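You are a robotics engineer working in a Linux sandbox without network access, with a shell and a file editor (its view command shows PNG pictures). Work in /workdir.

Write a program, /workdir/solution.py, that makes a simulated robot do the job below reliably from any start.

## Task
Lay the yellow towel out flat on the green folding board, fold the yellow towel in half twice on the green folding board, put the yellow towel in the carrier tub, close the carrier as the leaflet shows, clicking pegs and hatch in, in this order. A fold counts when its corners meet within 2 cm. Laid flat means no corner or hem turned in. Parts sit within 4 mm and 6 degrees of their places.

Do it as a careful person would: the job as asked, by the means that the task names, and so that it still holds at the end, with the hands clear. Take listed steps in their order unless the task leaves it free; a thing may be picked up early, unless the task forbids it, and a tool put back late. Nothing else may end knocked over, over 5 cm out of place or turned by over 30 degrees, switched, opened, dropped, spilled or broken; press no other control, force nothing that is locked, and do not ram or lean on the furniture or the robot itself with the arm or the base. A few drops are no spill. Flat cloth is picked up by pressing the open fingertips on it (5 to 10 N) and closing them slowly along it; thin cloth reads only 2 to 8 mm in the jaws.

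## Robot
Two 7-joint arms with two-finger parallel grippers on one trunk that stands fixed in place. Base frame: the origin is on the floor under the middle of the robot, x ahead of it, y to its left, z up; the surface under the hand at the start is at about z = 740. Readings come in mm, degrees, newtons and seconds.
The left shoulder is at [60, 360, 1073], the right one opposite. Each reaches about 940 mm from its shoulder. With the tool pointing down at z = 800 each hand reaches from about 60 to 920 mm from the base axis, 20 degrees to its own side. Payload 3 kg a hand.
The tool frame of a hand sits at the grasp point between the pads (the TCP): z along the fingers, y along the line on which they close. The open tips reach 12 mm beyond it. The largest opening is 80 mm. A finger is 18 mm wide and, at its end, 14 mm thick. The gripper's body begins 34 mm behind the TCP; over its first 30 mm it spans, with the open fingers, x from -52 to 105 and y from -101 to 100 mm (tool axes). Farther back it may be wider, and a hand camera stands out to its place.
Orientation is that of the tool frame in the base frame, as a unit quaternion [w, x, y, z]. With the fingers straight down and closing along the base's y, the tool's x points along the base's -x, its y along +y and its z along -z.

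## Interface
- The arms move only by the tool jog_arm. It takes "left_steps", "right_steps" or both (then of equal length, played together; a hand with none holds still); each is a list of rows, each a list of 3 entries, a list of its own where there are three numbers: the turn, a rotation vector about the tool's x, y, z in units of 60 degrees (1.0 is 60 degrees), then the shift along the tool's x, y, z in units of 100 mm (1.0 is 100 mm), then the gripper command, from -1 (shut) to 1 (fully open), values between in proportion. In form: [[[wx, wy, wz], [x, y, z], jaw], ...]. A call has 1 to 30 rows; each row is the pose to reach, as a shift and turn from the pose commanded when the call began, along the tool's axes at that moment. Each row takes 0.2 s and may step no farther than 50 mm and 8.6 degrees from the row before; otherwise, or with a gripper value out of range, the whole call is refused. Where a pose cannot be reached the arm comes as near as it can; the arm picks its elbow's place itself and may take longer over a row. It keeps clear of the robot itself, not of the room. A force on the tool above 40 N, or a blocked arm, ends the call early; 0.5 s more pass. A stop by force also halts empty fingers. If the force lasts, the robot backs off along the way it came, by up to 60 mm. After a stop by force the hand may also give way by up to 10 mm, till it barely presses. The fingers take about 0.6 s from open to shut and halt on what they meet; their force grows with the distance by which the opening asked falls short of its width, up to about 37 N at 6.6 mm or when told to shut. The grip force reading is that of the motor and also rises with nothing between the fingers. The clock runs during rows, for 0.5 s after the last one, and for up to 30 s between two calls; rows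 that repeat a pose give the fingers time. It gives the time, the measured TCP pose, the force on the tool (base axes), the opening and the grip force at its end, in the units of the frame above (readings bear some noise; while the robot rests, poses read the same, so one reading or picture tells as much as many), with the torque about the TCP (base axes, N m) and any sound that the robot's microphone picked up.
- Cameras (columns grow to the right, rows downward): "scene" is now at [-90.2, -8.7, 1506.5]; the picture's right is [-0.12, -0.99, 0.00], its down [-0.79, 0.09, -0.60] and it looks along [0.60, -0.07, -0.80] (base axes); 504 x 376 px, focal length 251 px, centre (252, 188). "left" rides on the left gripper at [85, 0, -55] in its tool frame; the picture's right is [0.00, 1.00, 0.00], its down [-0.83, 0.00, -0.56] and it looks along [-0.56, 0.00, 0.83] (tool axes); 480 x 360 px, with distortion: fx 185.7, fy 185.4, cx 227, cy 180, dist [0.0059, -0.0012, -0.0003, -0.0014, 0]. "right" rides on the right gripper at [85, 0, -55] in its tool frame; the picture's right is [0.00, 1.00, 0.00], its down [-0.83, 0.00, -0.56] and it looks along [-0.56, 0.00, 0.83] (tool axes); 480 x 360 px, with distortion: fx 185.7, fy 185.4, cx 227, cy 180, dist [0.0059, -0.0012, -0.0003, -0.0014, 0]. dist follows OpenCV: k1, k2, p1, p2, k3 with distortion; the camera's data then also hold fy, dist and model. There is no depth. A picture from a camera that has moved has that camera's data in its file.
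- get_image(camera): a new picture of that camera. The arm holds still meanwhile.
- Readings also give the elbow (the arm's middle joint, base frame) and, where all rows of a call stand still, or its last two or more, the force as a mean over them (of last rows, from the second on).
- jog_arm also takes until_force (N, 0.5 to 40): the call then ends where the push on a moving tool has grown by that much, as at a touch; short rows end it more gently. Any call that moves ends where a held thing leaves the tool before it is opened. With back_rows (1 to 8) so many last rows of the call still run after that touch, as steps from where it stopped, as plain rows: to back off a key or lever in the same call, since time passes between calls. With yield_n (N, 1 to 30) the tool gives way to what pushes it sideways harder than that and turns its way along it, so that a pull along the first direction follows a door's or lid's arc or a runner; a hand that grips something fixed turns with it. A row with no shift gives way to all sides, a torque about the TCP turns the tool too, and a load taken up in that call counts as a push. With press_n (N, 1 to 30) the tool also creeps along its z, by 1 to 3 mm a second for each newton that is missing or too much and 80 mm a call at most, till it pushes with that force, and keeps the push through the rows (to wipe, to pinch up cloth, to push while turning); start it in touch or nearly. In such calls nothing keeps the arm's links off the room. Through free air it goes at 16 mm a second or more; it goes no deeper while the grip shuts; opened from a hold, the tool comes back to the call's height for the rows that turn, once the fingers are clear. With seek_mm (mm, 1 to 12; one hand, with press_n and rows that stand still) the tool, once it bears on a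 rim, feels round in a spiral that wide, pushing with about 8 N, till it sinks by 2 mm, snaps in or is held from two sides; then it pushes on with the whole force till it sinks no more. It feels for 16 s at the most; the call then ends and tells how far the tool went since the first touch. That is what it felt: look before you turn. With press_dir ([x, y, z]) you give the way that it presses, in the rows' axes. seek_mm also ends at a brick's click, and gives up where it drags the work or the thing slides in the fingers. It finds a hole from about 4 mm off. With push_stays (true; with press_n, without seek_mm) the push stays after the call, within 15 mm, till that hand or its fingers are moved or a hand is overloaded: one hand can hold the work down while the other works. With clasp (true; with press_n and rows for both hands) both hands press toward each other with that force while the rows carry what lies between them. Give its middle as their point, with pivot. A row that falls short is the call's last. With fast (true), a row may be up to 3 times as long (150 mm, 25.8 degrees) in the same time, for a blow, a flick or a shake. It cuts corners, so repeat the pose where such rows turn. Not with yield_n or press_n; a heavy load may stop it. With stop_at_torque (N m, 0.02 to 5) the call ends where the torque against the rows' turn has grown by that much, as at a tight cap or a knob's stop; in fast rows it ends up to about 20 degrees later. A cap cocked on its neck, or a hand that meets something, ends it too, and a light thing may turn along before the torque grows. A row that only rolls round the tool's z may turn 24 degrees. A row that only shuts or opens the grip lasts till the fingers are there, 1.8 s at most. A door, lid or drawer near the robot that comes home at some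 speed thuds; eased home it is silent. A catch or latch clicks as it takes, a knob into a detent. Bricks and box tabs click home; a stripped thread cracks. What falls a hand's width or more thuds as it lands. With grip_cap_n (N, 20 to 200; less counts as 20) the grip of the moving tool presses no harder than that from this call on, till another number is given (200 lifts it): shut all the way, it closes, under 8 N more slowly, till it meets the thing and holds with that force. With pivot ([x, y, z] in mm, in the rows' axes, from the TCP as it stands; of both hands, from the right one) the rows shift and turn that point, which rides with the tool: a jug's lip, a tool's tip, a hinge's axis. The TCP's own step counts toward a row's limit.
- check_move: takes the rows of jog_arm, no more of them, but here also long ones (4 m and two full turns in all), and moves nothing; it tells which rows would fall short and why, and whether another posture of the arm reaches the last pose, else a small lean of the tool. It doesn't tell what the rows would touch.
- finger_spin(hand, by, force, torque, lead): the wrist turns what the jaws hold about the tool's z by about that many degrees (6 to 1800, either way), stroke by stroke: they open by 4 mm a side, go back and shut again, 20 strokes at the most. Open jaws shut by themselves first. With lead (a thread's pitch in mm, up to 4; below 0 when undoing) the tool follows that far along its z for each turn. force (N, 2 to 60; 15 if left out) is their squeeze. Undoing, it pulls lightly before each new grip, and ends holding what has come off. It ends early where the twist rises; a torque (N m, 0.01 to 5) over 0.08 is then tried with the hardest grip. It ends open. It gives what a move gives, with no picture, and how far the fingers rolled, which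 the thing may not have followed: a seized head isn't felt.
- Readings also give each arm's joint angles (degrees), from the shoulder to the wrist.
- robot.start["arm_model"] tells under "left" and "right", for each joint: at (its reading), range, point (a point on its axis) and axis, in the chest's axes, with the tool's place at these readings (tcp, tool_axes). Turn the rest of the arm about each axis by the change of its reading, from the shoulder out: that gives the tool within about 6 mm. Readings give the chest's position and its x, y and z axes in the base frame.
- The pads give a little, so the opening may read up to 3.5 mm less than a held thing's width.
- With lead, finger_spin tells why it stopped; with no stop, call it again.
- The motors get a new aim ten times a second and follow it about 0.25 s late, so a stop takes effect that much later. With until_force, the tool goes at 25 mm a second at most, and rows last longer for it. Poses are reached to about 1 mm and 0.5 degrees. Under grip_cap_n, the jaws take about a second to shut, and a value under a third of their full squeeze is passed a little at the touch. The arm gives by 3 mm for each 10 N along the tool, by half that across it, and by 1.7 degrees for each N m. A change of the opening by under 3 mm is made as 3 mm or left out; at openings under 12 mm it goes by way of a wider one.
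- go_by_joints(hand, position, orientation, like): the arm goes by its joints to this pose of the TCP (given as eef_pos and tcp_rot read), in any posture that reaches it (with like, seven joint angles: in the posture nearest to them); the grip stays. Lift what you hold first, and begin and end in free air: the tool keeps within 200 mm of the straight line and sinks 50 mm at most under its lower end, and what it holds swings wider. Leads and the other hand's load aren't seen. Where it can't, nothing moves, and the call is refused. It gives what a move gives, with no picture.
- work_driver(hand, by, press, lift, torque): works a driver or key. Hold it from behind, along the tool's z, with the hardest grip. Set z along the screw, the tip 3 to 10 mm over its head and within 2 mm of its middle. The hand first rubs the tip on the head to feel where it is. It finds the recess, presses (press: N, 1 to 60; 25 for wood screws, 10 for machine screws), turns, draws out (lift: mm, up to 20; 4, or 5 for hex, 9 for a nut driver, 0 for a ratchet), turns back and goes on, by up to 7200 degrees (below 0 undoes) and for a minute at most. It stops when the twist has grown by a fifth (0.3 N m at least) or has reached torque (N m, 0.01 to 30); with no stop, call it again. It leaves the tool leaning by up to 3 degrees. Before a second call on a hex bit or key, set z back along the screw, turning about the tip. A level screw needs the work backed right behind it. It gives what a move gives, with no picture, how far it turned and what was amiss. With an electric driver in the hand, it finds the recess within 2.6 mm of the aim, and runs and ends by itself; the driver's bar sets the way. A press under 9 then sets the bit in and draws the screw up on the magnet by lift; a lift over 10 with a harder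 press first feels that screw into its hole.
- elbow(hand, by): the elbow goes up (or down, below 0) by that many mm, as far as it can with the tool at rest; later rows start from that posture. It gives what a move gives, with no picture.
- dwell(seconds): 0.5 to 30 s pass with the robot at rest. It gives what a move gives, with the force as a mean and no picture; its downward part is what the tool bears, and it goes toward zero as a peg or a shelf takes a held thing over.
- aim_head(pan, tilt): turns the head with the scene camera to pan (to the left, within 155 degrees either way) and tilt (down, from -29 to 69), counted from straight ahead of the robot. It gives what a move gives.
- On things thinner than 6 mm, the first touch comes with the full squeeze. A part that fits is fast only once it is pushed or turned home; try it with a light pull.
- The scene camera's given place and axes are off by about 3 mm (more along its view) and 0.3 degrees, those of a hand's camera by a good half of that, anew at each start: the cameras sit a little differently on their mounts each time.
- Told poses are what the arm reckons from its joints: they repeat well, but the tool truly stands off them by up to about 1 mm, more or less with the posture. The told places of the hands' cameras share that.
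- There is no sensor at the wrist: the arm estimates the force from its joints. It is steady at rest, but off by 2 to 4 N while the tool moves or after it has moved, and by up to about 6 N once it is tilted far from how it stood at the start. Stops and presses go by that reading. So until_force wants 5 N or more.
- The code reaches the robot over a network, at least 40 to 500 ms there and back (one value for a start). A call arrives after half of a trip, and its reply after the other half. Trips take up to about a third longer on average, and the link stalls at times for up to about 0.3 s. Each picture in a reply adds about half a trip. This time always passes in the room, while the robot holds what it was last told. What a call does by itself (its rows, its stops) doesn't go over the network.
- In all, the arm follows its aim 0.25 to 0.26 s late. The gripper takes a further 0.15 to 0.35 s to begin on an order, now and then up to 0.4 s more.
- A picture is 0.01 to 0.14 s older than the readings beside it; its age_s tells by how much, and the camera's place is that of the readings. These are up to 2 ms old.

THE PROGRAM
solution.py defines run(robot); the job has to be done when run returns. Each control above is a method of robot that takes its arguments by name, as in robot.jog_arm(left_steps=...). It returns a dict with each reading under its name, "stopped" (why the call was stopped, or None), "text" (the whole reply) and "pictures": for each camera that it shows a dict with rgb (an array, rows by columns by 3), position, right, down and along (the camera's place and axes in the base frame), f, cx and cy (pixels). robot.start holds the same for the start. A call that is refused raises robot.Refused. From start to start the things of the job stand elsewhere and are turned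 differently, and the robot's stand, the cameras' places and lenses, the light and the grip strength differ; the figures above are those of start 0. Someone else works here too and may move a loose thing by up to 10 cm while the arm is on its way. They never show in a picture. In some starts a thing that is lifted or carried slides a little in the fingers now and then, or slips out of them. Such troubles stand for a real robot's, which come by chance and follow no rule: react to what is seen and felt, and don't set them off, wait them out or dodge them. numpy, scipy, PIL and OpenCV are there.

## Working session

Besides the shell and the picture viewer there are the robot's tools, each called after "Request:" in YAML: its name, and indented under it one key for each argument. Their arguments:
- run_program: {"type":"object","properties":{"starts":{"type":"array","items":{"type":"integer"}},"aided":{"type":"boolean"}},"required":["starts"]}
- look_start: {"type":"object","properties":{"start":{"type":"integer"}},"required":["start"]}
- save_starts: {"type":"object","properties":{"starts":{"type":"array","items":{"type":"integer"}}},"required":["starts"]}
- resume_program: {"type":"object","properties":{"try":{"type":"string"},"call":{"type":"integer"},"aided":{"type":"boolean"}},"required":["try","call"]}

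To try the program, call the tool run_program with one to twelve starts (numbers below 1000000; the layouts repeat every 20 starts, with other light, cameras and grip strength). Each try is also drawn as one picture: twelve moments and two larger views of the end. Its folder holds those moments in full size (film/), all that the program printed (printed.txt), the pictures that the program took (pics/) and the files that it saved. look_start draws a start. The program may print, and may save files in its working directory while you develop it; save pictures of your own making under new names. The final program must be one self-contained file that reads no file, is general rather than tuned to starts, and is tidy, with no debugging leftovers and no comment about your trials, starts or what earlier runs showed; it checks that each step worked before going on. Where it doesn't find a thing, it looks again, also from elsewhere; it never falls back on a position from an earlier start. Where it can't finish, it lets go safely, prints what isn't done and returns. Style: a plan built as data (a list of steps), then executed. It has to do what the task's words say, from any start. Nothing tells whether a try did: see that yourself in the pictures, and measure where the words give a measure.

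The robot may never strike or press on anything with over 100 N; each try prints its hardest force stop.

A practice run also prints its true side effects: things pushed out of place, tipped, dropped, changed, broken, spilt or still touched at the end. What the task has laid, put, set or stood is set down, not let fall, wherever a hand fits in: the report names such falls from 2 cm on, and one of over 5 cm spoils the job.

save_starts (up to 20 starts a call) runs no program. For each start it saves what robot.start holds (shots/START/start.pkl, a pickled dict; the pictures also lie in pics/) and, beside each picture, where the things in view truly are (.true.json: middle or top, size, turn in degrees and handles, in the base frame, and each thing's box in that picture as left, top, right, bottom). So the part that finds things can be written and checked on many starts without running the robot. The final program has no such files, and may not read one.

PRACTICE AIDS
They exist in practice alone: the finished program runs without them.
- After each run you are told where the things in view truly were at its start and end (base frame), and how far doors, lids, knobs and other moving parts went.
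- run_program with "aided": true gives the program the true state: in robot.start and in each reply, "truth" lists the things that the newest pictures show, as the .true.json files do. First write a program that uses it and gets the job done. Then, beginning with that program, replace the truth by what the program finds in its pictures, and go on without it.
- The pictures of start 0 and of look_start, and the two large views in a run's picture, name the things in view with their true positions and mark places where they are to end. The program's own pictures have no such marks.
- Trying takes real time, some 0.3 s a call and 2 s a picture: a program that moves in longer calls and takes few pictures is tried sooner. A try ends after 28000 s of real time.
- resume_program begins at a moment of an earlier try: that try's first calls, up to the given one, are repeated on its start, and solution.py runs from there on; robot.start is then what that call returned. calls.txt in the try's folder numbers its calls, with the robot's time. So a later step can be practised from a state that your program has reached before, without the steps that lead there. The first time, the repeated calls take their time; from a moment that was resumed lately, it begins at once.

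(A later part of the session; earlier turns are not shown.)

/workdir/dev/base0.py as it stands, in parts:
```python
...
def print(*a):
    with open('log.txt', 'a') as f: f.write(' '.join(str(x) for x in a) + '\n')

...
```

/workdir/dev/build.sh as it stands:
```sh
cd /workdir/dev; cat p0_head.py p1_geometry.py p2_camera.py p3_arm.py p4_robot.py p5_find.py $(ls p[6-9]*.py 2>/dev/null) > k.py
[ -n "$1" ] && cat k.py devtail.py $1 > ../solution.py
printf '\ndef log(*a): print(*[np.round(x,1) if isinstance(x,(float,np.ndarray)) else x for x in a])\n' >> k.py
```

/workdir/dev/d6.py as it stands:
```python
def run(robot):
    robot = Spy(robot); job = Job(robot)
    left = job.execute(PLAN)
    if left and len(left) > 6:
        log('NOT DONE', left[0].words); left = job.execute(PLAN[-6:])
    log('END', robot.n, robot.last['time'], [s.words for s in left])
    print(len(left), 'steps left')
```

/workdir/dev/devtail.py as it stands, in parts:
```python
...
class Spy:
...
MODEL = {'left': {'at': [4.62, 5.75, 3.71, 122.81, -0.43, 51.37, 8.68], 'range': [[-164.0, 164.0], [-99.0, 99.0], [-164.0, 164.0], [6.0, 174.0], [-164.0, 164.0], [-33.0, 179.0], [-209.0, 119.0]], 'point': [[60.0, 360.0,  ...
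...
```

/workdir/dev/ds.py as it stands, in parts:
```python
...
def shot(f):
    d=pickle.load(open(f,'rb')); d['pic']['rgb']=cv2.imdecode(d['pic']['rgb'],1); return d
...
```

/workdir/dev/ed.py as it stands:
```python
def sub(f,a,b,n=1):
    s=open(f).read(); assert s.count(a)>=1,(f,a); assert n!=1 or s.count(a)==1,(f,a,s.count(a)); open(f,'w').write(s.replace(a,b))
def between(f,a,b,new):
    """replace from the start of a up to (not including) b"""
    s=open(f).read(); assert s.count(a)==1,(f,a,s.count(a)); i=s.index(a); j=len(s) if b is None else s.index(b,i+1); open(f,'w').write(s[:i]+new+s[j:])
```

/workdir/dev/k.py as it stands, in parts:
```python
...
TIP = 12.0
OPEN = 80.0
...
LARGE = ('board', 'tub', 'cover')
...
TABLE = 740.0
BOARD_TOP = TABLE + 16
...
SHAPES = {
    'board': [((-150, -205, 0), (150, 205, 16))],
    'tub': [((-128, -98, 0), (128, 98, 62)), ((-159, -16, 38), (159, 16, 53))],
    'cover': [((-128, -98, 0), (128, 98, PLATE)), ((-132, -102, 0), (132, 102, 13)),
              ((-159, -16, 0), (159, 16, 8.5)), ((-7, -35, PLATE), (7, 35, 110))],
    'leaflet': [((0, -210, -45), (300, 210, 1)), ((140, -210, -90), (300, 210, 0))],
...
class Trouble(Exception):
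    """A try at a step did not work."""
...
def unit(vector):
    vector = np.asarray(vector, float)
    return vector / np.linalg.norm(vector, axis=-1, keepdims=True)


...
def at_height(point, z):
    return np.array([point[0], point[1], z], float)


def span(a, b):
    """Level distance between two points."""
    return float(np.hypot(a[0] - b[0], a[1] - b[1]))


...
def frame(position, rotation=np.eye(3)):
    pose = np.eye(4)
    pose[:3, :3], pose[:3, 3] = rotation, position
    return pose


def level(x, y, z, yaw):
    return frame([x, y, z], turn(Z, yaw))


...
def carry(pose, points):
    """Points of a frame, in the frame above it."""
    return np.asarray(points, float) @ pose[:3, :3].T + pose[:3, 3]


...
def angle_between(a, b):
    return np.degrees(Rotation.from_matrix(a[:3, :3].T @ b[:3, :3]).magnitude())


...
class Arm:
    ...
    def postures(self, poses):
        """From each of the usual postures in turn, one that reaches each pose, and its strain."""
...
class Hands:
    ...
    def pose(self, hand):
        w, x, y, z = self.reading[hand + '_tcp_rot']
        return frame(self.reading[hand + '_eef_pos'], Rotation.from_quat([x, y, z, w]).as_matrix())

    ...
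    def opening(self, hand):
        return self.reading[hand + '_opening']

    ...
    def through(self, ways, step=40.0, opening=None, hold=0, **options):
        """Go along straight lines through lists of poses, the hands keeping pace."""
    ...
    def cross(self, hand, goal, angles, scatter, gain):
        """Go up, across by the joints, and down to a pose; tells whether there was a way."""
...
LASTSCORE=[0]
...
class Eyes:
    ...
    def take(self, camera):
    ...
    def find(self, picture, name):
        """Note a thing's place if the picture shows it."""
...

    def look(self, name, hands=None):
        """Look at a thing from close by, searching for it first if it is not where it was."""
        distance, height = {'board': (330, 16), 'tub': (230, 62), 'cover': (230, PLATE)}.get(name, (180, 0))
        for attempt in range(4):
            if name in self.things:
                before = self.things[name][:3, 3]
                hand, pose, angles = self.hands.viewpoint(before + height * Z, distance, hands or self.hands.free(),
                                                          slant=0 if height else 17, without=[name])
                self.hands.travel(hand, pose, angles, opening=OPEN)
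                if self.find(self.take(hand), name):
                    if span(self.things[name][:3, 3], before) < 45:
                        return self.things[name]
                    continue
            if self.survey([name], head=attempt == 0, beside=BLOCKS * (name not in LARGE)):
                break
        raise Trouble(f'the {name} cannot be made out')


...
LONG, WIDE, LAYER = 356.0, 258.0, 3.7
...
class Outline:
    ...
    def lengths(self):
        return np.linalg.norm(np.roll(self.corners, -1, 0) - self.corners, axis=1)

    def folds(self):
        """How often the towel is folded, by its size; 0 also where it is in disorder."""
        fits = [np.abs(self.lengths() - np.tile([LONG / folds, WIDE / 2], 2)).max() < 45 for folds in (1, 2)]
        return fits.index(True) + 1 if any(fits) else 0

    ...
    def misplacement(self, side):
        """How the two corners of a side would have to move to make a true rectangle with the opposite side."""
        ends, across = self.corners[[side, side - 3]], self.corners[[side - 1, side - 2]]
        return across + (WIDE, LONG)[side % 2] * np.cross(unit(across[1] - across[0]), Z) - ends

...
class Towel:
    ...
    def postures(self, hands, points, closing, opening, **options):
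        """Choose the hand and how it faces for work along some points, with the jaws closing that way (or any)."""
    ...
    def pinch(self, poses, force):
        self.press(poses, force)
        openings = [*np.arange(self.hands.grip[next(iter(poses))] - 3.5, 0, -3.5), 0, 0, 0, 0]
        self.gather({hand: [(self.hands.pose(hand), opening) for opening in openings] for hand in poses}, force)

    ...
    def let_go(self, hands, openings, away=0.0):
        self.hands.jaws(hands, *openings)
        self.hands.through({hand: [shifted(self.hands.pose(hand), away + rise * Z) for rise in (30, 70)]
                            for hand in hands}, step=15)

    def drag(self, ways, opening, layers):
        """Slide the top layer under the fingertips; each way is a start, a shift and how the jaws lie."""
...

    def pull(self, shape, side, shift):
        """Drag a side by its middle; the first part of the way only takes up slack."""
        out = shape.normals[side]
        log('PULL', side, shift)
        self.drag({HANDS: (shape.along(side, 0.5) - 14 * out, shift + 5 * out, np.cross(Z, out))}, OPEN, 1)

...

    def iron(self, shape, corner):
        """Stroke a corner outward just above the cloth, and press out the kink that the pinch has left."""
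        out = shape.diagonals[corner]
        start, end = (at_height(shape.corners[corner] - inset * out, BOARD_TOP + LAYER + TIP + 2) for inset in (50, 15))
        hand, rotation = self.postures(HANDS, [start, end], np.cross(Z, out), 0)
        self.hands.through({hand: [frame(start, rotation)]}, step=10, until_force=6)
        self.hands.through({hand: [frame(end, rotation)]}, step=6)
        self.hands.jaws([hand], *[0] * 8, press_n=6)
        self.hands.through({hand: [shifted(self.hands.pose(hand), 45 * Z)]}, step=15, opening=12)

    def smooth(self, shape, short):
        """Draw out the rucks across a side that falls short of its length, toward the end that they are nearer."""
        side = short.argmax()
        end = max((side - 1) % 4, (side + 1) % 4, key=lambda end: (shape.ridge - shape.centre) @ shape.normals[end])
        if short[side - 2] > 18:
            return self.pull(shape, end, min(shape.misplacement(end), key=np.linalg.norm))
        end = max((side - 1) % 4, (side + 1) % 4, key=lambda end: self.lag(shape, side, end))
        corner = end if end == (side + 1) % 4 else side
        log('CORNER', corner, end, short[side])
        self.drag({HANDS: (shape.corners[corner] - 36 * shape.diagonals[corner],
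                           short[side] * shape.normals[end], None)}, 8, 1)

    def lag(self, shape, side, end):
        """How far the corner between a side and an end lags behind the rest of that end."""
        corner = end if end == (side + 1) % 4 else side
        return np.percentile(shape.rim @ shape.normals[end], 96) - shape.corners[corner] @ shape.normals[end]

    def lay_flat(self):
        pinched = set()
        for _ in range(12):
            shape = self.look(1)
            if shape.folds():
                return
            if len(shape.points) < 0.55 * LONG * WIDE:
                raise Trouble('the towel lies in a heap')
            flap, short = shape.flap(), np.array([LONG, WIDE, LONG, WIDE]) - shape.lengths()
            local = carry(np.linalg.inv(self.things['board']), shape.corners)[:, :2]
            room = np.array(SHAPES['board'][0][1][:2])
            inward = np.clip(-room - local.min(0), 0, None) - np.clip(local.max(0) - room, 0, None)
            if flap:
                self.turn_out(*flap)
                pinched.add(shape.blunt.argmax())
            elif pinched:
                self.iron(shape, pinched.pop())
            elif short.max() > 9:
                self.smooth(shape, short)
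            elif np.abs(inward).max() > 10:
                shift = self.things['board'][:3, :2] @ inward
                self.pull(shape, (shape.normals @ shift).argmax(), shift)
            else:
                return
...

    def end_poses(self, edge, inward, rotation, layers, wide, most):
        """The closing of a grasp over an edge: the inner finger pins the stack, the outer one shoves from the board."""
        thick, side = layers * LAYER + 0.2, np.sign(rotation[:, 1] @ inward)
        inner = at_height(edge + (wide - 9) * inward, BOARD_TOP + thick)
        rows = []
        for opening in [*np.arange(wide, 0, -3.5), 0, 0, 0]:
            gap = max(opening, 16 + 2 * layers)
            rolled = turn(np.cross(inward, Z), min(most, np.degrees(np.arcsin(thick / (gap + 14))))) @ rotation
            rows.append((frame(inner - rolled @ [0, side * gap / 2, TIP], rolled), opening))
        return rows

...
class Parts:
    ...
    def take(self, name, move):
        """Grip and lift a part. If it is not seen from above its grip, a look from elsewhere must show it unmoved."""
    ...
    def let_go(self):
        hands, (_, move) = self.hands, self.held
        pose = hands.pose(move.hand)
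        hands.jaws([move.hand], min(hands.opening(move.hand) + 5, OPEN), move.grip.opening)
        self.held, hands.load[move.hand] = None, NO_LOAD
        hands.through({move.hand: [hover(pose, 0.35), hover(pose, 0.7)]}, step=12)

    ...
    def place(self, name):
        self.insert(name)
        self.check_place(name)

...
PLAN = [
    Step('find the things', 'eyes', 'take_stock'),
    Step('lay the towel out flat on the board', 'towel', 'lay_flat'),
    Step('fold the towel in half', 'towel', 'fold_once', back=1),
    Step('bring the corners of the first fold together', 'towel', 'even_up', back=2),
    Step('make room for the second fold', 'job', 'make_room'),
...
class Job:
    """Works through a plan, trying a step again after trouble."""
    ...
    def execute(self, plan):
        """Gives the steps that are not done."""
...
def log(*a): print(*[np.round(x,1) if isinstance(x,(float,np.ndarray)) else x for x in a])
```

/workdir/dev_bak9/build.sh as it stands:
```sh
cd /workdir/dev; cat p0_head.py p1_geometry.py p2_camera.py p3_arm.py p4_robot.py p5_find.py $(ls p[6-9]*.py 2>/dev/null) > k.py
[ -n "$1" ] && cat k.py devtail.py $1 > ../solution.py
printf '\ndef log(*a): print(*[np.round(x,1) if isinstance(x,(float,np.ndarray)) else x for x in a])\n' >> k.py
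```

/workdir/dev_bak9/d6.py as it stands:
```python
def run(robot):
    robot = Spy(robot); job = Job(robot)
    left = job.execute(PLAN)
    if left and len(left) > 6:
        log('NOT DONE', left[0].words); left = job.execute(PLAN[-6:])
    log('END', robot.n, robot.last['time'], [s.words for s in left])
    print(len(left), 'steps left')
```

```bash
cd /workdir/dev; cat > /tmp/e.py <<'E'
from ed import *
f='p6_towel.py'
between(f, "    def pull(self, shape, side, shift):", "    def iron(self", '''    def onto_board(self, points):
        """The least shift that brings these points onto the board."""
        board, room = self.things['board'], np.array(SHAPES['board'][0][1][:2])
        local = carry(np.linalg.inv(board), points)[:, :2]
        return board[:3, :2] @ (np.clip(-room - local.min(0), 0, None) - np.clip(local.max(0) - room, 0, None))

    def tug(self, point, way, out, layers, lift):
        """Pinch the top layer and carry it a short way."""
        start = at_height(point, BOARD_TOP + layers * LAYER + TIP)
        hand, rotation = self.postures(HANDS, [start, start + way + 10 * Z], out, 34)
        self.pinch({hand: frame(start, rotation)}, 6)
        start = self.hands.pose(hand)[:3, 3]
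        if self.hands.opening(hand) > 1.2:
            rises = ((0, 0.45 * lift), (0.5, lift), (1, 10))
            self.hands.through({hand: [frame(start + share * way + rise * Z, rotation) for share, rise in rises]}, step=15)
        self.let_go([hand], [40] * 4, 10 * out)

    def turn_out(self, point, proper):
        """Lay a corner that is turned in back in its place."""
        out = unit(proper - point)
        log('FLAP', point, proper)
        self.tug(point + 12.5 * out, proper - point - 33 * out, out, 2, 55)

    def draw_in(self, shape):
        """Bring the corner that hangs off the board back, by pulling at its neighbour; gives that neighbour."""
        shifts = [self.onto_board([corner]) for corner in shape.corners]
        hanging = np.linalg.norm(shifts, axis=1).argmax()
        shift = shifts[hanging] + 12 * unit(shifts[hanging])
        corner = max((hanging - 1) % 4, (hanging + 1) % 4, key=lambda corner: shape.corners[corner] @ shift)
        log('DRAW', hanging, corner, shift)
        self.tug(shape.corners[corner] - 42 * shape.diagonals[corner], shift, unit(shift), 1, 18)
        return corner

''')
between(f, "    def smooth(self, shape, short):", "    def end_poses(", '''    def smooth(self, shape, short):
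        """Draw out the rucks across a side that falls short of its length, but not off the board."""
        side = short.argmax()
        corners = {(side - 1) % 4: side, (side + 1) % 4: (side + 1) % 4}
        if short[side - 2] > 18:
            end = max(corners, key=lambda end: (shape.ridge - shape.centre) @ shape.normals[end])
            out, along = shape.normals[end], shape.normals[end - 1]
            shift = min(shape.misplacement(end), key=np.linalg.norm)
            shift += along * (along @ self.onto_board(shape.corners[[end, end - 3]] + shift))
            log('PULL', end, shift)
            return self.drag({HANDS: (shape.along(end, 0.5) - 14 * out, shift + 5 * out, np.cross(Z, out))}, OPEN, 1)

        def merit(end):
            corner, out = shape.corners[corners[end]], shape.normals[end]
            lag = np.percentile(shape.rim @ out, 96) - corner @ out
            return lag + 3 * min(self.onto_board([corner + short[side] * out]) @ out + 12, 0)
        end = max(corners, key=merit)
        log('CORNER', corners[end], end, short[side])
        start = shape.corners[corners[end]] - 36 * shape.diagonals[corners[end]]
        return self.drag({HANDS: (start, short[side] * shape.normals[end], None)}, 8, 1)

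    def lay_flat(self):
        pinched = set()
        for attempt in range(13):
            shape, slack = self.look(1), 2 * max(attempt - 5, 0)
            if shape.folds():
                return
            if len(shape.points) < 0.55 * LONG * WIDE:
                raise Trouble('the towel lies in a heap')
            flap, short = shape.flap(), np.array([LONG, WIDE, LONG, WIDE]) - shape.lengths()
            if flap:
                self.turn_out(*flap)
                pinched.add(shape.blunt.argmax())
            elif np.linalg.norm(self.onto_board(shape.corners)) > 18 + 2 * slack:
                pinched.add(self.draw_in(shape))
            elif pinched:
                self.iron(shape, pinched.pop())
            elif short.max() > 9 + slack:
                self.smooth(shape, short)
            else:
                return
        raise Trouble('the towel does not come to lie flat')

''')
f='p5_find.py'
sub(f, '''    def look(self, name, hands=None):''', '''    def touch_up(self, picture, name):
        """Correct the places of the things around a small part by a close picture of it."""
        for other, before in list(self.things.items()):
            near = other == 'leaflet' or span(before[:3, 3], self.things[name][:3, 3]) < 140 and before[2, 3] < TABLE + 55
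            if near and other not in (name, *LARGE) and self.find(picture, other):
                log('TOUCHUP', other, (self.things[other] - before)[:3, 3], angle_between(self.things[other], before), LASTSCORE[0] * 100)
                if np.linalg.norm((self.things[other] - before)[:3, 3]) > 15:
                    self.things[other] = before

    def look(self, name, hands=None):''')
sub(f, '''                if self.find(self.take(hand), name):
                    if span(self.things[name][:3, 3], before) < 45:
                        return self.things[name]
                    continue
''', '''                picture = self.take(hand)
                if self.find(picture, name):
                    if span(self.things[name][:3, 3], before) > 45:
                        continue
                    if name not in LARGE:
                        self.touch_up(picture, name)
                    return self.things[name]
''')
E
PYTHONPATH=. python3 /tmp/e.py; grep -n "self.pull\|\.lag(" p*.py
cat > d14.py <<'E'
def run(robot):
    robot = Spy(robot); r = robot.dwell(seconds=0.5); robot.start = dict(r, arm_model=MODEL)
    job = Job(robot)
    for h in HANDS: job.hands.grip[h] = min(80, max(0, round(job.hands.opening(h))))
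    left = job.execute(PLAN)
    log('END', robot.n, robot.last['time'], [s.words for s in left])
    print(len(left), 'steps left')
E
sh build.sh d14.py
cat > t101.py <<'E'
import sys,re,glob,numpy as np,ds
from k import *
for run in sorted(glob.glob('/workdir/runs/06[356]_*')):
    L=open(run+'/log.txt').read().split('== fold the towel in half')[0].split('\n')
    T=[l for l in L if 'TRUE1' in l]
    s=ds.shot(sorted(glob.glob(run+'/shot*.pkl'))[0])
    t=[t for t in s['truth'] if t['name']=='green folding board' and 'top' in t][0]
    B=level(*t['top'][:2],0,t['yaw']-90); out=[]
    for l in (T[0],T[2],T[3],T[-1]):
        C=np.array(eval(l.split()[1])); loc=carry(np.linalg.inv(B),np.c_[C,np.zeros(4)])
        out.append((np.array([-loc[:,0].min()-150,loc[:,0].max()-150,-loc[:,1].min()-205,loc[:,1].max()-205])).round().astype(int).tolist())
    print(run[-12:],*out)
E
python3 t101.py
```

```text
063_start133 [-36, -6, -47, -52] [-15, -6, -47, -52] [-15, -27, -7, -54] [-15, -26, -4, -55]
063_start157 [-34, -8, -56, -49] [-35, -9, -56, -30] [-15, -10, -6, -31] [-17, -10, -6, -32]
063_start160 [-50, 8, -103, -2] [-39, 8, -103, -2] [-35, -6, -55, -3] [-37, -6, -54, -6]
063_start161 [-32, -11, -50, -55] [-29, -10, -50, -45] [-17, -16, 2, -46] [-19, -17, 2, -48]
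063_start162 [-18, -24, -42, -63] [-11, -24, -42, -61] [-9, -36, 9, -62] [-7, -36, 9, -63]
063_start165 [-34, -8, -78, -26] [-22, -8, -77, -23] [-20, -23, -33, -24] [-22, -23, -32, -25]
063_start166 [-20, -22, -72, -33] [-20, -22, -71, -16] [-2, -24, -24, -17] [-1, -24, -24, -20]
063_start168 [-29, -13, -79, -17] [-7, -12, -79, -18] [-7, -12, -79, -18] [-7, -32, -37, -20]
063_start171 [-24, -18, -56, -49] [-22, -18, -56, -39] [-12, -26, -4, -39] [-11, -26, -3, -42]
063_start174 [-28, -14, -49, -56] [-26, -14, -49, -51] [-20, -21, 3, -52] [-21, -21, 4, -53]
063_start176 [-48, 5, -99, -1] [-31, 6, -99, -1] [-31, -7, -51, -3] [-31, -7, -50, -3]
063_start179 [-43, 1, -87, -18] [-33, 1, -87, -14] [-29, -14, -35, -15] [-29, -14, -34, -20]
065_start226 [-20, -22, -72, -33] [-20, -22, -71, -20] [-20, -22, -71, -17] [-3, -22, -23, -21]
065_start227 [-48, 6, -76, -25] [-31, 6, -76, -23] [-31, -14, -30, -24] [-31, -14, -30, -25]
065_start232 [-53, 11, -79, -26] [-35, 11, -79, -21] [-27, -13, -32, -21] [-31, -13, -33, -23]
065_start233 [-36, -6, -47, -52] [-18, -6, -47, -52] [-18, -18, -4, -54] [-18, -18, 2, -55]
065_start234 [-28, -14, -49, -56] [-23, -14, -49, -45] [-12, -21, 0, -45] [-13, -21, 0, -47]
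065_start235 [-19, -23, -92, -13] [-20, -22, -92, 3] [-6, -25, -45, 3] [-7, -26, -44, 0]
065_start236 [-48, 5, -98, -1] [-26, 6, -98, -1] [-26, -12, -58, -3] [-26, -12, -52, -4]
065_start237 [-34, -8, -56, -49] [-35, -9, -56, -32] [-15, -9, -7, -33] [-17, -9, -7, -34]
065_start238 [-41, -2, -72, -32] [-27, -1, -71, -29] [-24, -17, -22, -29] [-27, -17, -21, -32]
065_start239 [-43, 1, -87, -18] [-27, 1, -87, -8] [-22, -19, -42, -8] [-27, -18, -42, -10]
065_start240 [-48, 6, -101, -5] [-42, 6, -101, 6] [-32, -3, -57, 5] [-35, -5, -56, 4]
065_start241 [-32, -11, -50, -55] [-28, -10, -50, -46] [-27, -10, -50, -44] [-17, -18, 0, -45]
066_start233 [-36, -6, -47, -52] [-16, -6, -47, -52] [-16, -23, -2, -54] [-16, -22, 0, -55]
066_start234 [-28, -14, -49, -56] [-23, -14, -49, -46] [-14, -22, 0, -46] [-16, -22, 0, -48]
066_start242 [-18, -24, -43, -63] [3, -25, -43, -46] [12, -50, -2, -46] [49, -48, 19, -39]
066_start243 [-54, 12, -71, -29] [-38, 12, -70, -29] [-37, 12, -71, -29] [-37, 2, -27, -26]
066_start244 [-28, -14, -67, -37] [-26, -14, -67, -26] [-13, -20, -21, -26] [-15, -20, -20, -29]
066_start245 [-34, -8, -78, -27] [-25, -8, -78, -26] [-25, -22, -32, -27] [-25, -22, -31, -28]
066_start246 [-20, -22, -72, -33] [-20, -22, -71, -16] [-2, -23, -27, -16] [-5, -23, -27, -18]
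066_start247 [-48, 6, -76, -25] [-31, 6, -76, -25] [-31, -13, -30, -25] [-31, -13, -29, -26]
066_start248 [-29, -13, -79, -18] [-5, -13, -79, -17] [-5, -34, -39, -18] [-5, -34, -38, -19]
066_start249 [-31, -12, -59, -39] [-9, -12, -59, -39] [-9, -31, -20, -41] [-9, -31, -16, -41]
066_start250 [-22, -13, -60, -45] [-22, -15, -60, -19] [-2, -15, -16, -20] [-4, -15, -15, -22]
066_start251 [-24, -18, -56, -49] [-20, -18, -56, -38] [-12, -25, -9, -39] [-15, -25, -9, -41]
```

Request:
resume_program:
  try: "066_start242"
  call: 230
  aided: true

```text
start 242: the program ran to its end; ended at 1690 s after 568 calls; force stops 0; side effects: none; picture: runs/067_start242/film.png
truly, at the start (base frame, mm): yellow towel middle [579.0, 70.0, 764.0], its own corners [[714.0, -64.0, 759.0], [702.0, 240.0, 759.0], [539.0, 103.0, 764.0], [456.0, -63.0, 759.0]], 78% lying open; green folding board top [588.0, 98.0, 756.0], turned 90.0 degrees; carrier tub top [598.0, 428.0, 744.0], turned -90.0 degrees; carrier cover middle [598.0, -237.0, 795.0], turned -90.0 degrees; drinking bottle middle [780.0, 149.0, 757.0], turned 172.0 degrees; cover peg middle [837.0, 356.0, 750.0], turned -93.0 degrees; cover peg middle [813.0, 236.0, 750.0], turned -111.0 degrees; feeding hatch middle [791.0, -150.0, 776.0], turned 93.0 degrees; carrier tub middle [598.0, 428.0, 771.0], turned -90.0 degrees; green folding board middle [588.0, 98.0, 748.0], turned -90.0 degrees; bottle block middle [790.0, -117.0, 757.0], turned -87.0 degrees; peg block middle [785.0, 313.0, 751.0], turned -90.0 degrees
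truly, at the end (base frame, mm): yellow towel middle [598.0, 419.0, 760.0], its own corners [[668.0, 498.0, 762.0], [659.0, 493.0, 747.0], [671.0, 493.0, 750.0], [672.0, 494.0, 755.0]], 24% lying open; green folding board top [588.0, 98.0, 756.0], turned 90.0 degrees; carrier cover middle [597.0, 429.0, 848.0], turned -90.0 degrees; drinking bottle middle [682.0, 430.0, 882.0], turned -128.0 degrees; cover peg middle [452.0, 429.0, 802.0], turned -169.0 degrees; feeding hatch middle [517.0, 429.0, 873.0], turned 137.0 degrees
Could not lay the towel out flat on the board: there is no room to work at [658. -59. 819.].
Could not lay the towel out flat on the board: there is no room to work at [475. -84. 819.].
0 steps left
```

```bash
cd /workdir/runs; grep -E "^==|TRUE1|SHAPE|PULL|CORNER|FLAP|DRAW|TROUBLE|TOUCHUP|PLAN" 067_start242/log.txt | cut -c1-150 | grep -v "SHAPE.*len \[[0-9]*,1[0-9][0-9]"
```

```text
== find the things 1
== lay the towel out flat on the board 20
SHAPE [[432,262],[418,-89],[640,-121],[686,228]] len [351,225,351,256] blunt [1.2,1.4,1.3,1.2] hid 17.1 area 85.2
   TRUE1 [[436,261],[390,-91],[643,-125],[686,228]] z 762.0 763.0 99.0
SHAPE [[433,262],[394,-84],[641,-118],[686,227]] len [348,249,348,255] blunt [1.3,1.3,1.3,1.3] hid 0.0 area 88.5
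   TRUE1 [[436,261],[390,-91],[643,-125],[686,228]] z 762.0 763.0 99.0
DRAW 1 2 [53.2,-0.1,0.]
SHAPE [[433,262],[397,-84],[640,-120],[685,228]] len [348,246,351,254] blunt [1.2,1.4,1.2,1.2] hid 3.2 area 88.4
   TRUE1 [[436,261],[392,-92],[642,-126],[686,228]] z 762.0 763.0 99.0
SHAPE [[432,261],[396,-85],[640,-119],[685,228]] len [348,246,350,255] blunt [1.3,1.3,1.3,1.2] hid 0.0 area 88.6
   TRUE1 [[436,261],[392,-92],[642,-126],[686,228]] z 762.0 763.0 99.0
DRAW 1 2 [51.2,-0.2,0.]
SHAPE [[433,263],[396,-84],[641,-121],[685,228]] len [349,247,352,254] blunt [1.3,1.3,1.2,1.3] hid 3.0 area 88.6
   TRUE1 [[436,261],[392,-92],[643,-125],[686,229]] z 762.0 763.0 99.0
SHAPE [[433,262],[395,-85],[641,-120],[686,227]] len [349,248,351,255] blunt [1.3,1.3,1.2,1.2] hid 0.0 area 88.7
   TRUE1 [[436,261],[392,-92],[643,-125],[686,229]] z 762.0 763.0 99.0
DRAW 1 2 [52.,-0.2,0.]
SHAPE [[428,245],[447,-105],[683,-125],[685,227]] len [350,237,352,258] blunt [1.2,1.3,1.2,1.2] hid 4.0 area 85.4
   TRUE1 [[430,243],[448,-108],[669,-126],[687,227]] z 761.0 780.0 94.0
SHAPE [[428,244],[446,-105],[682,-125],[686,226]] len [350,237,351,259] blunt [1.3,1.3,1.,1.2] hid 0.0 area 85.0
   TRUE1 [[430,243],[448,-108],[669,-126],[687,227]] z 761.0 780.0 94.0
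DRAW 2 3 [0.1,28.9,0.]
SHAPE [[428,246],[446,-106],[685,-123],[685,228]] len [352,239,351,258] blunt [1.2,1.3,1.,1.2] hid 0.0 area 86.4
   TRUE1 [[430,244],[448,-108],[670,-124],[685,229]] z 761.0 778.0 94.0
DRAW 2 3 [0.1,27.7,0.]
SHAPE [[430,245],[450,-105],[693,-94],[696,241]] len [351,244,335,266] blunt [1.3,1.5,0.9,0.7] hid 0.0 area 85.7
   TRUE1 [[432,244],[454,-111],[680,-88],[683,220]] z 761.0 783.0 92.0
TROUBLE Trouble('there is no room to work at [658. -59. 819.]') 
== lay the towel out flat on the board 110
SHAPE [[430,245],[450,-100],[693,-95],[695,240]] len [346,243,335,265] blunt [1.3,1.9,0.9,0.8] hid 0.0 area 85.3
   TRUE1 [[432,244],[454,-111],[680,-88],[683,220]] z 761.0 783.0 92.0
FLAP [466.,-86.9,759.7] [435.7,-116.9,759.7]
SHAPE [[427,232],[439,-119],[682,-99],[690,225]] len [351,244,325,263] blunt [1.3,1.5,1.,0.9] hid 0.0 area 85.8
   TRUE1 [[429,230],[441,-122],[683,-99],[681,219]] z 762.0 781.0 93.0
TROUBLE Trouble('there is no room to work at [475. -84. 819.]') 
== lay the towel out flat on the board 130
SHAPE [[427,233],[439,-118],[682,-99],[690,226]] len [351,244,325,263] blunt [1.2,1.5,1.,0.9] hid 0.0 area 85.8
   TRUE1 [[429,230],[441,-122],[683,-99],[681,219]] z 762.0 781.0 93.0
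CORNER 3 3 30.6
SHAPE [[427,233],[440,-113],[685,-95],[686,247]] len [346,245,342,260] blunt [1.2,1.5,1.1,1.1] hid 0.0 area 85.8
   TRUE1 [[429,230],[444,-117],[689,-93],[680,236]] z 762.0 773.0 93.0
CORNER 2 1 13.8
SHAPE [[427,232],[441,-114],[691,-102],[687,243]] len [346,250,345,260] blunt [1.2,1.5,1.,1.1] hid 0.0 area 87.4
   TRUE1 [[429,229],[444,-118],[694,-103],[681,235]] z 762.0 773.0 96.0
CORNER 2 1 10.7
SHAPE [[428,232],[441,-113],[690,-110],[689,237]] len [345,248,347,261] blunt [1.3,1.5,1.1,1.2] hid 0.0 area 88.6
   TRUE1 [[429,229],[445,-118],[692,-113],[683,237]] z 762.0 770.0 98.0
CORNER 0 3 11.0
SHAPE [[429,241],[441,-113],[689,-109],[689,238]] len [354,248,347,260] blunt [1.3,1.5,1.1,1.2] hid 0.0 area 89.1
   TRUE1 [[431,239],[444,-116],[692,-112],[684,238]] z 761.0 770.0 98.0
CORNER 1 0 9.7
SHAPE [[428,241],[434,-113],[689,-109],[689,237]] len [354,255,347,260] blunt [1.2,1.4,1.1,1.2] hid 0.0 area 89.6
   TRUE1 [[430,239],[438,-116],[692,-112],[684,237]] z 761.0 770.0 98.0
CORNER 3 3 9.4
SHAPE [[429,241],[434,-113],[691,-104],[683,249]] len [354,256,353,254] blunt [1.3,1.4,1.2,1.3] hid 0.0 area 90.1
   TRUE1 [[431,239],[438,-116],[693,-108],[683,250]] z 761.0 764.0 99.0
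== fold the towel in half 211
== bring the corners of the first fold together 225
== make room for the second fold 267
== fold the towel in half again 292
== bring the corners of the second fold together 302
== put the towel in the tub 333
== see that the towel lies in the tub 356
== set the cover on the tub 361
PLAN cover direct 0.4 best 0.4 left home take z [0,-5,-9] 0.3 put z [0,-5,-9] 0.1 w 14 40
PLAN cover direct 0.4 best 0.4 left home take z [0,-5,-9] 0.3 put z [0,-5,-9] 0.1 w 14 40
== click the near peg in 385
TOUCHUP leaflet [-4.2,-2.1,0.] 1.1 92.9
TOUCHUP peg-block [-6.,-2.2,0.] 0.9 71.7
TOUCHUP peg far [-3.7,-4.2,0.] 9.3 81.5
PLAN peg near direct inf best 5.0 left [633.4,506.9,876.] take z [0,0,-10] 0.7 put z [-2,0,-10] 0.1 w 35 53
PLAN peg near direct 2.5 best 2.5 left home take z [0,-9,-3] 0.9 put z [3,0,-9] 1.7 w 20.0 40.0
== click the far peg in 424
TOUCHUP leaflet [2.8,-7.4,0.] 0.0 96.7
TOUCHUP peg-block [0.4,-2.1,0.] 0.2 91.3
TOUCHUP bottle [-3.8,-3.1,0.] 6.9 83.9
PLAN peg far direct inf best 5.4 left [558.2,507.2,876.] take z [0,0,-10] 1.4 put z [0,0,-10] 0.0 w 23 32
PLAN peg far direct 1.0 best 1.0 left home take z [0,-9,-3] 0.8 put z [-3,0,-9] 0.2 w 20.0 40.0
== click the hatch in 467
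TOUCHUP leaflet [4.2,9.9,0.] 0.4 96.3
TOUCHUP bottle-block [2.4,2.2,0.] 0.6 83.9
PLAN hatch direct inf best 1.7 right [583.6,36.4,775.5] take z [2,1,-10] 0.1 put z [2,2,-10] 0.1 w 20.0 40.0
PLAN hatch direct 0.1 best 0.1 left home take z [0,0,-10] 0.0 put z [0,0,-10] 0.0 w 20.0 40.0
== stand the bottle in the cover 519
TOUCHUP leaflet [-6.4,-7.2,0.] 0.4 89.7
PLAN bottle direct 3.8 best 2.6 left [583.7,116.4,773.] take z [0,0,-10] 0.5 put z [0,0,-10] 0.0 w 34.0 54.0
PLAN bottle direct 0.4 best 0.4 left home take z [-4,-2,-9] 0.1 put z [-3,9,-4] 0.3 w 34.0 54.0
TOUCHUP leaflet [-1.,5.7,0.] 0.1 95.0
== take the hands away 567
```

```bash
cd /workdir/runs; grep -A12 "^DRAW" 067_start242/log.txt | grep -E "DRAW|press_n" | cut -c1-150
```

```text
DRAW 1 2 [53.2,-0.1,0.]
#32 t559 jog r [615.6,-84.3,773.] F [-1,0,5] op 33.7 g 0 J [24,39,2,110,-3,31,-62]  {'press_n': 6}
#33 t562 jog r [616.6,-84.5,773.1] F [-1,1,6] op 0.0 g 23 J [24,39,2,110,-3,31,-62]  {'press_n': 6}
DRAW 1 2 [51.2,-0.2,0.]
#51 t602 jog r [614.2,-85.1,773.] F [-2,1,4] op 34.0 g 0 J [24,39,2,110,-3,30,-62]  {'press_n': 6}
#52 t605 jog r [615.7,-85.2,773.5] F [0,0,1] op 13.7 g 0 J [24,39,3,110,-3,31,-62]  {'press_n': 6}
#53 t607 jog r [615.3,-84.8,773.] F [1,-1,6] op 0.0 g 23 J [24,39,2,110,-3,30,-61]  {'press_n': 6}
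DRAW 1 2 [52.,-0.2,0.]
#71 t645 jog r [615.8,-87.1,773.] F [-1,-2,6] op 34.0 g 0 J [24,39,2,110,-3,31,-62]  {'press_n': 6}
#72 t647 jog r [616.9,-86.8,774.] F [2,-1,1] op 21.1 g 1 J [24,39,2,110,-3,31,-62]  {'press_n': 6}
#73 t650 jog r [617.3,-86.4,774.5] F [2,-1,6] op 4.1 g 29 J [24,39,2,110,-3,30,-62]  {'press_n': 6}
DRAW 2 3 [0.1,28.9,0.]
#89 t680 jog l [656.1,196.7,772.4] F [-2,-1,6] op 33.7 g 0 J [21,39,-6,110,7,31,11]  {'press_n': 6}
#90 t690 jog l [656.6,196.2,772.] F [0,0,6] op 1.5 g 0 J [21,39,-6,110,7,31,11]  {'press_n': 6}
DRAW 2 3 [0.1,27.7,0.]
#102 t709 jog l [655.4,198.,772.] F [-2,2,6] op 33.7 g 0 J [21,39,-5,111,6,31,11]  {'press_n': 6}
#103 t712 jog l [656.4,197.8,771.9] F [-2,0,6] op 4.4 g 28 J [21,39,-5,110,6,31,11]  {'press_n': 6}
```

```bash
cd /workdir/dev; cat > /tmp/e.py <<'E'
from ed import *
f='p6_towel.py'
sub(f, '''        """Pinch the top layer and carry it a short way."""
        start = at_height(point, BOARD_TOP + layers * LAYER + TIP)
        hand, rotation = self.postures(HANDS, [start, start + way + 10 * Z], out, 34)
        self.pinch({hand: frame(start, rotation)}, 6)
''', '''        """Pinch the top one of so many layers and carry it a short way."""
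        opening, force = {1: (44, 7), 2: (34, 6)}[layers]
        start = at_height(point, BOARD_TOP + layers * LAYER + TIP)
        hand, rotation = self.postures(HANDS, [start, start + way + 10 * Z], out, opening)
        self.pinch({hand: frame(start, rotation)}, force)
''')
sub(f, "- 42 * shape.diagonals[corner], shift,", "- 55 * shape.diagonals[corner], shift,")
sub(f, "> 18 + 2 * slack:", "> 24 + 2 * slack:")
E
PYTHONPATH=. python3 /tmp/e.py; sh build.sh d6.py
```

```text
(no output)
```

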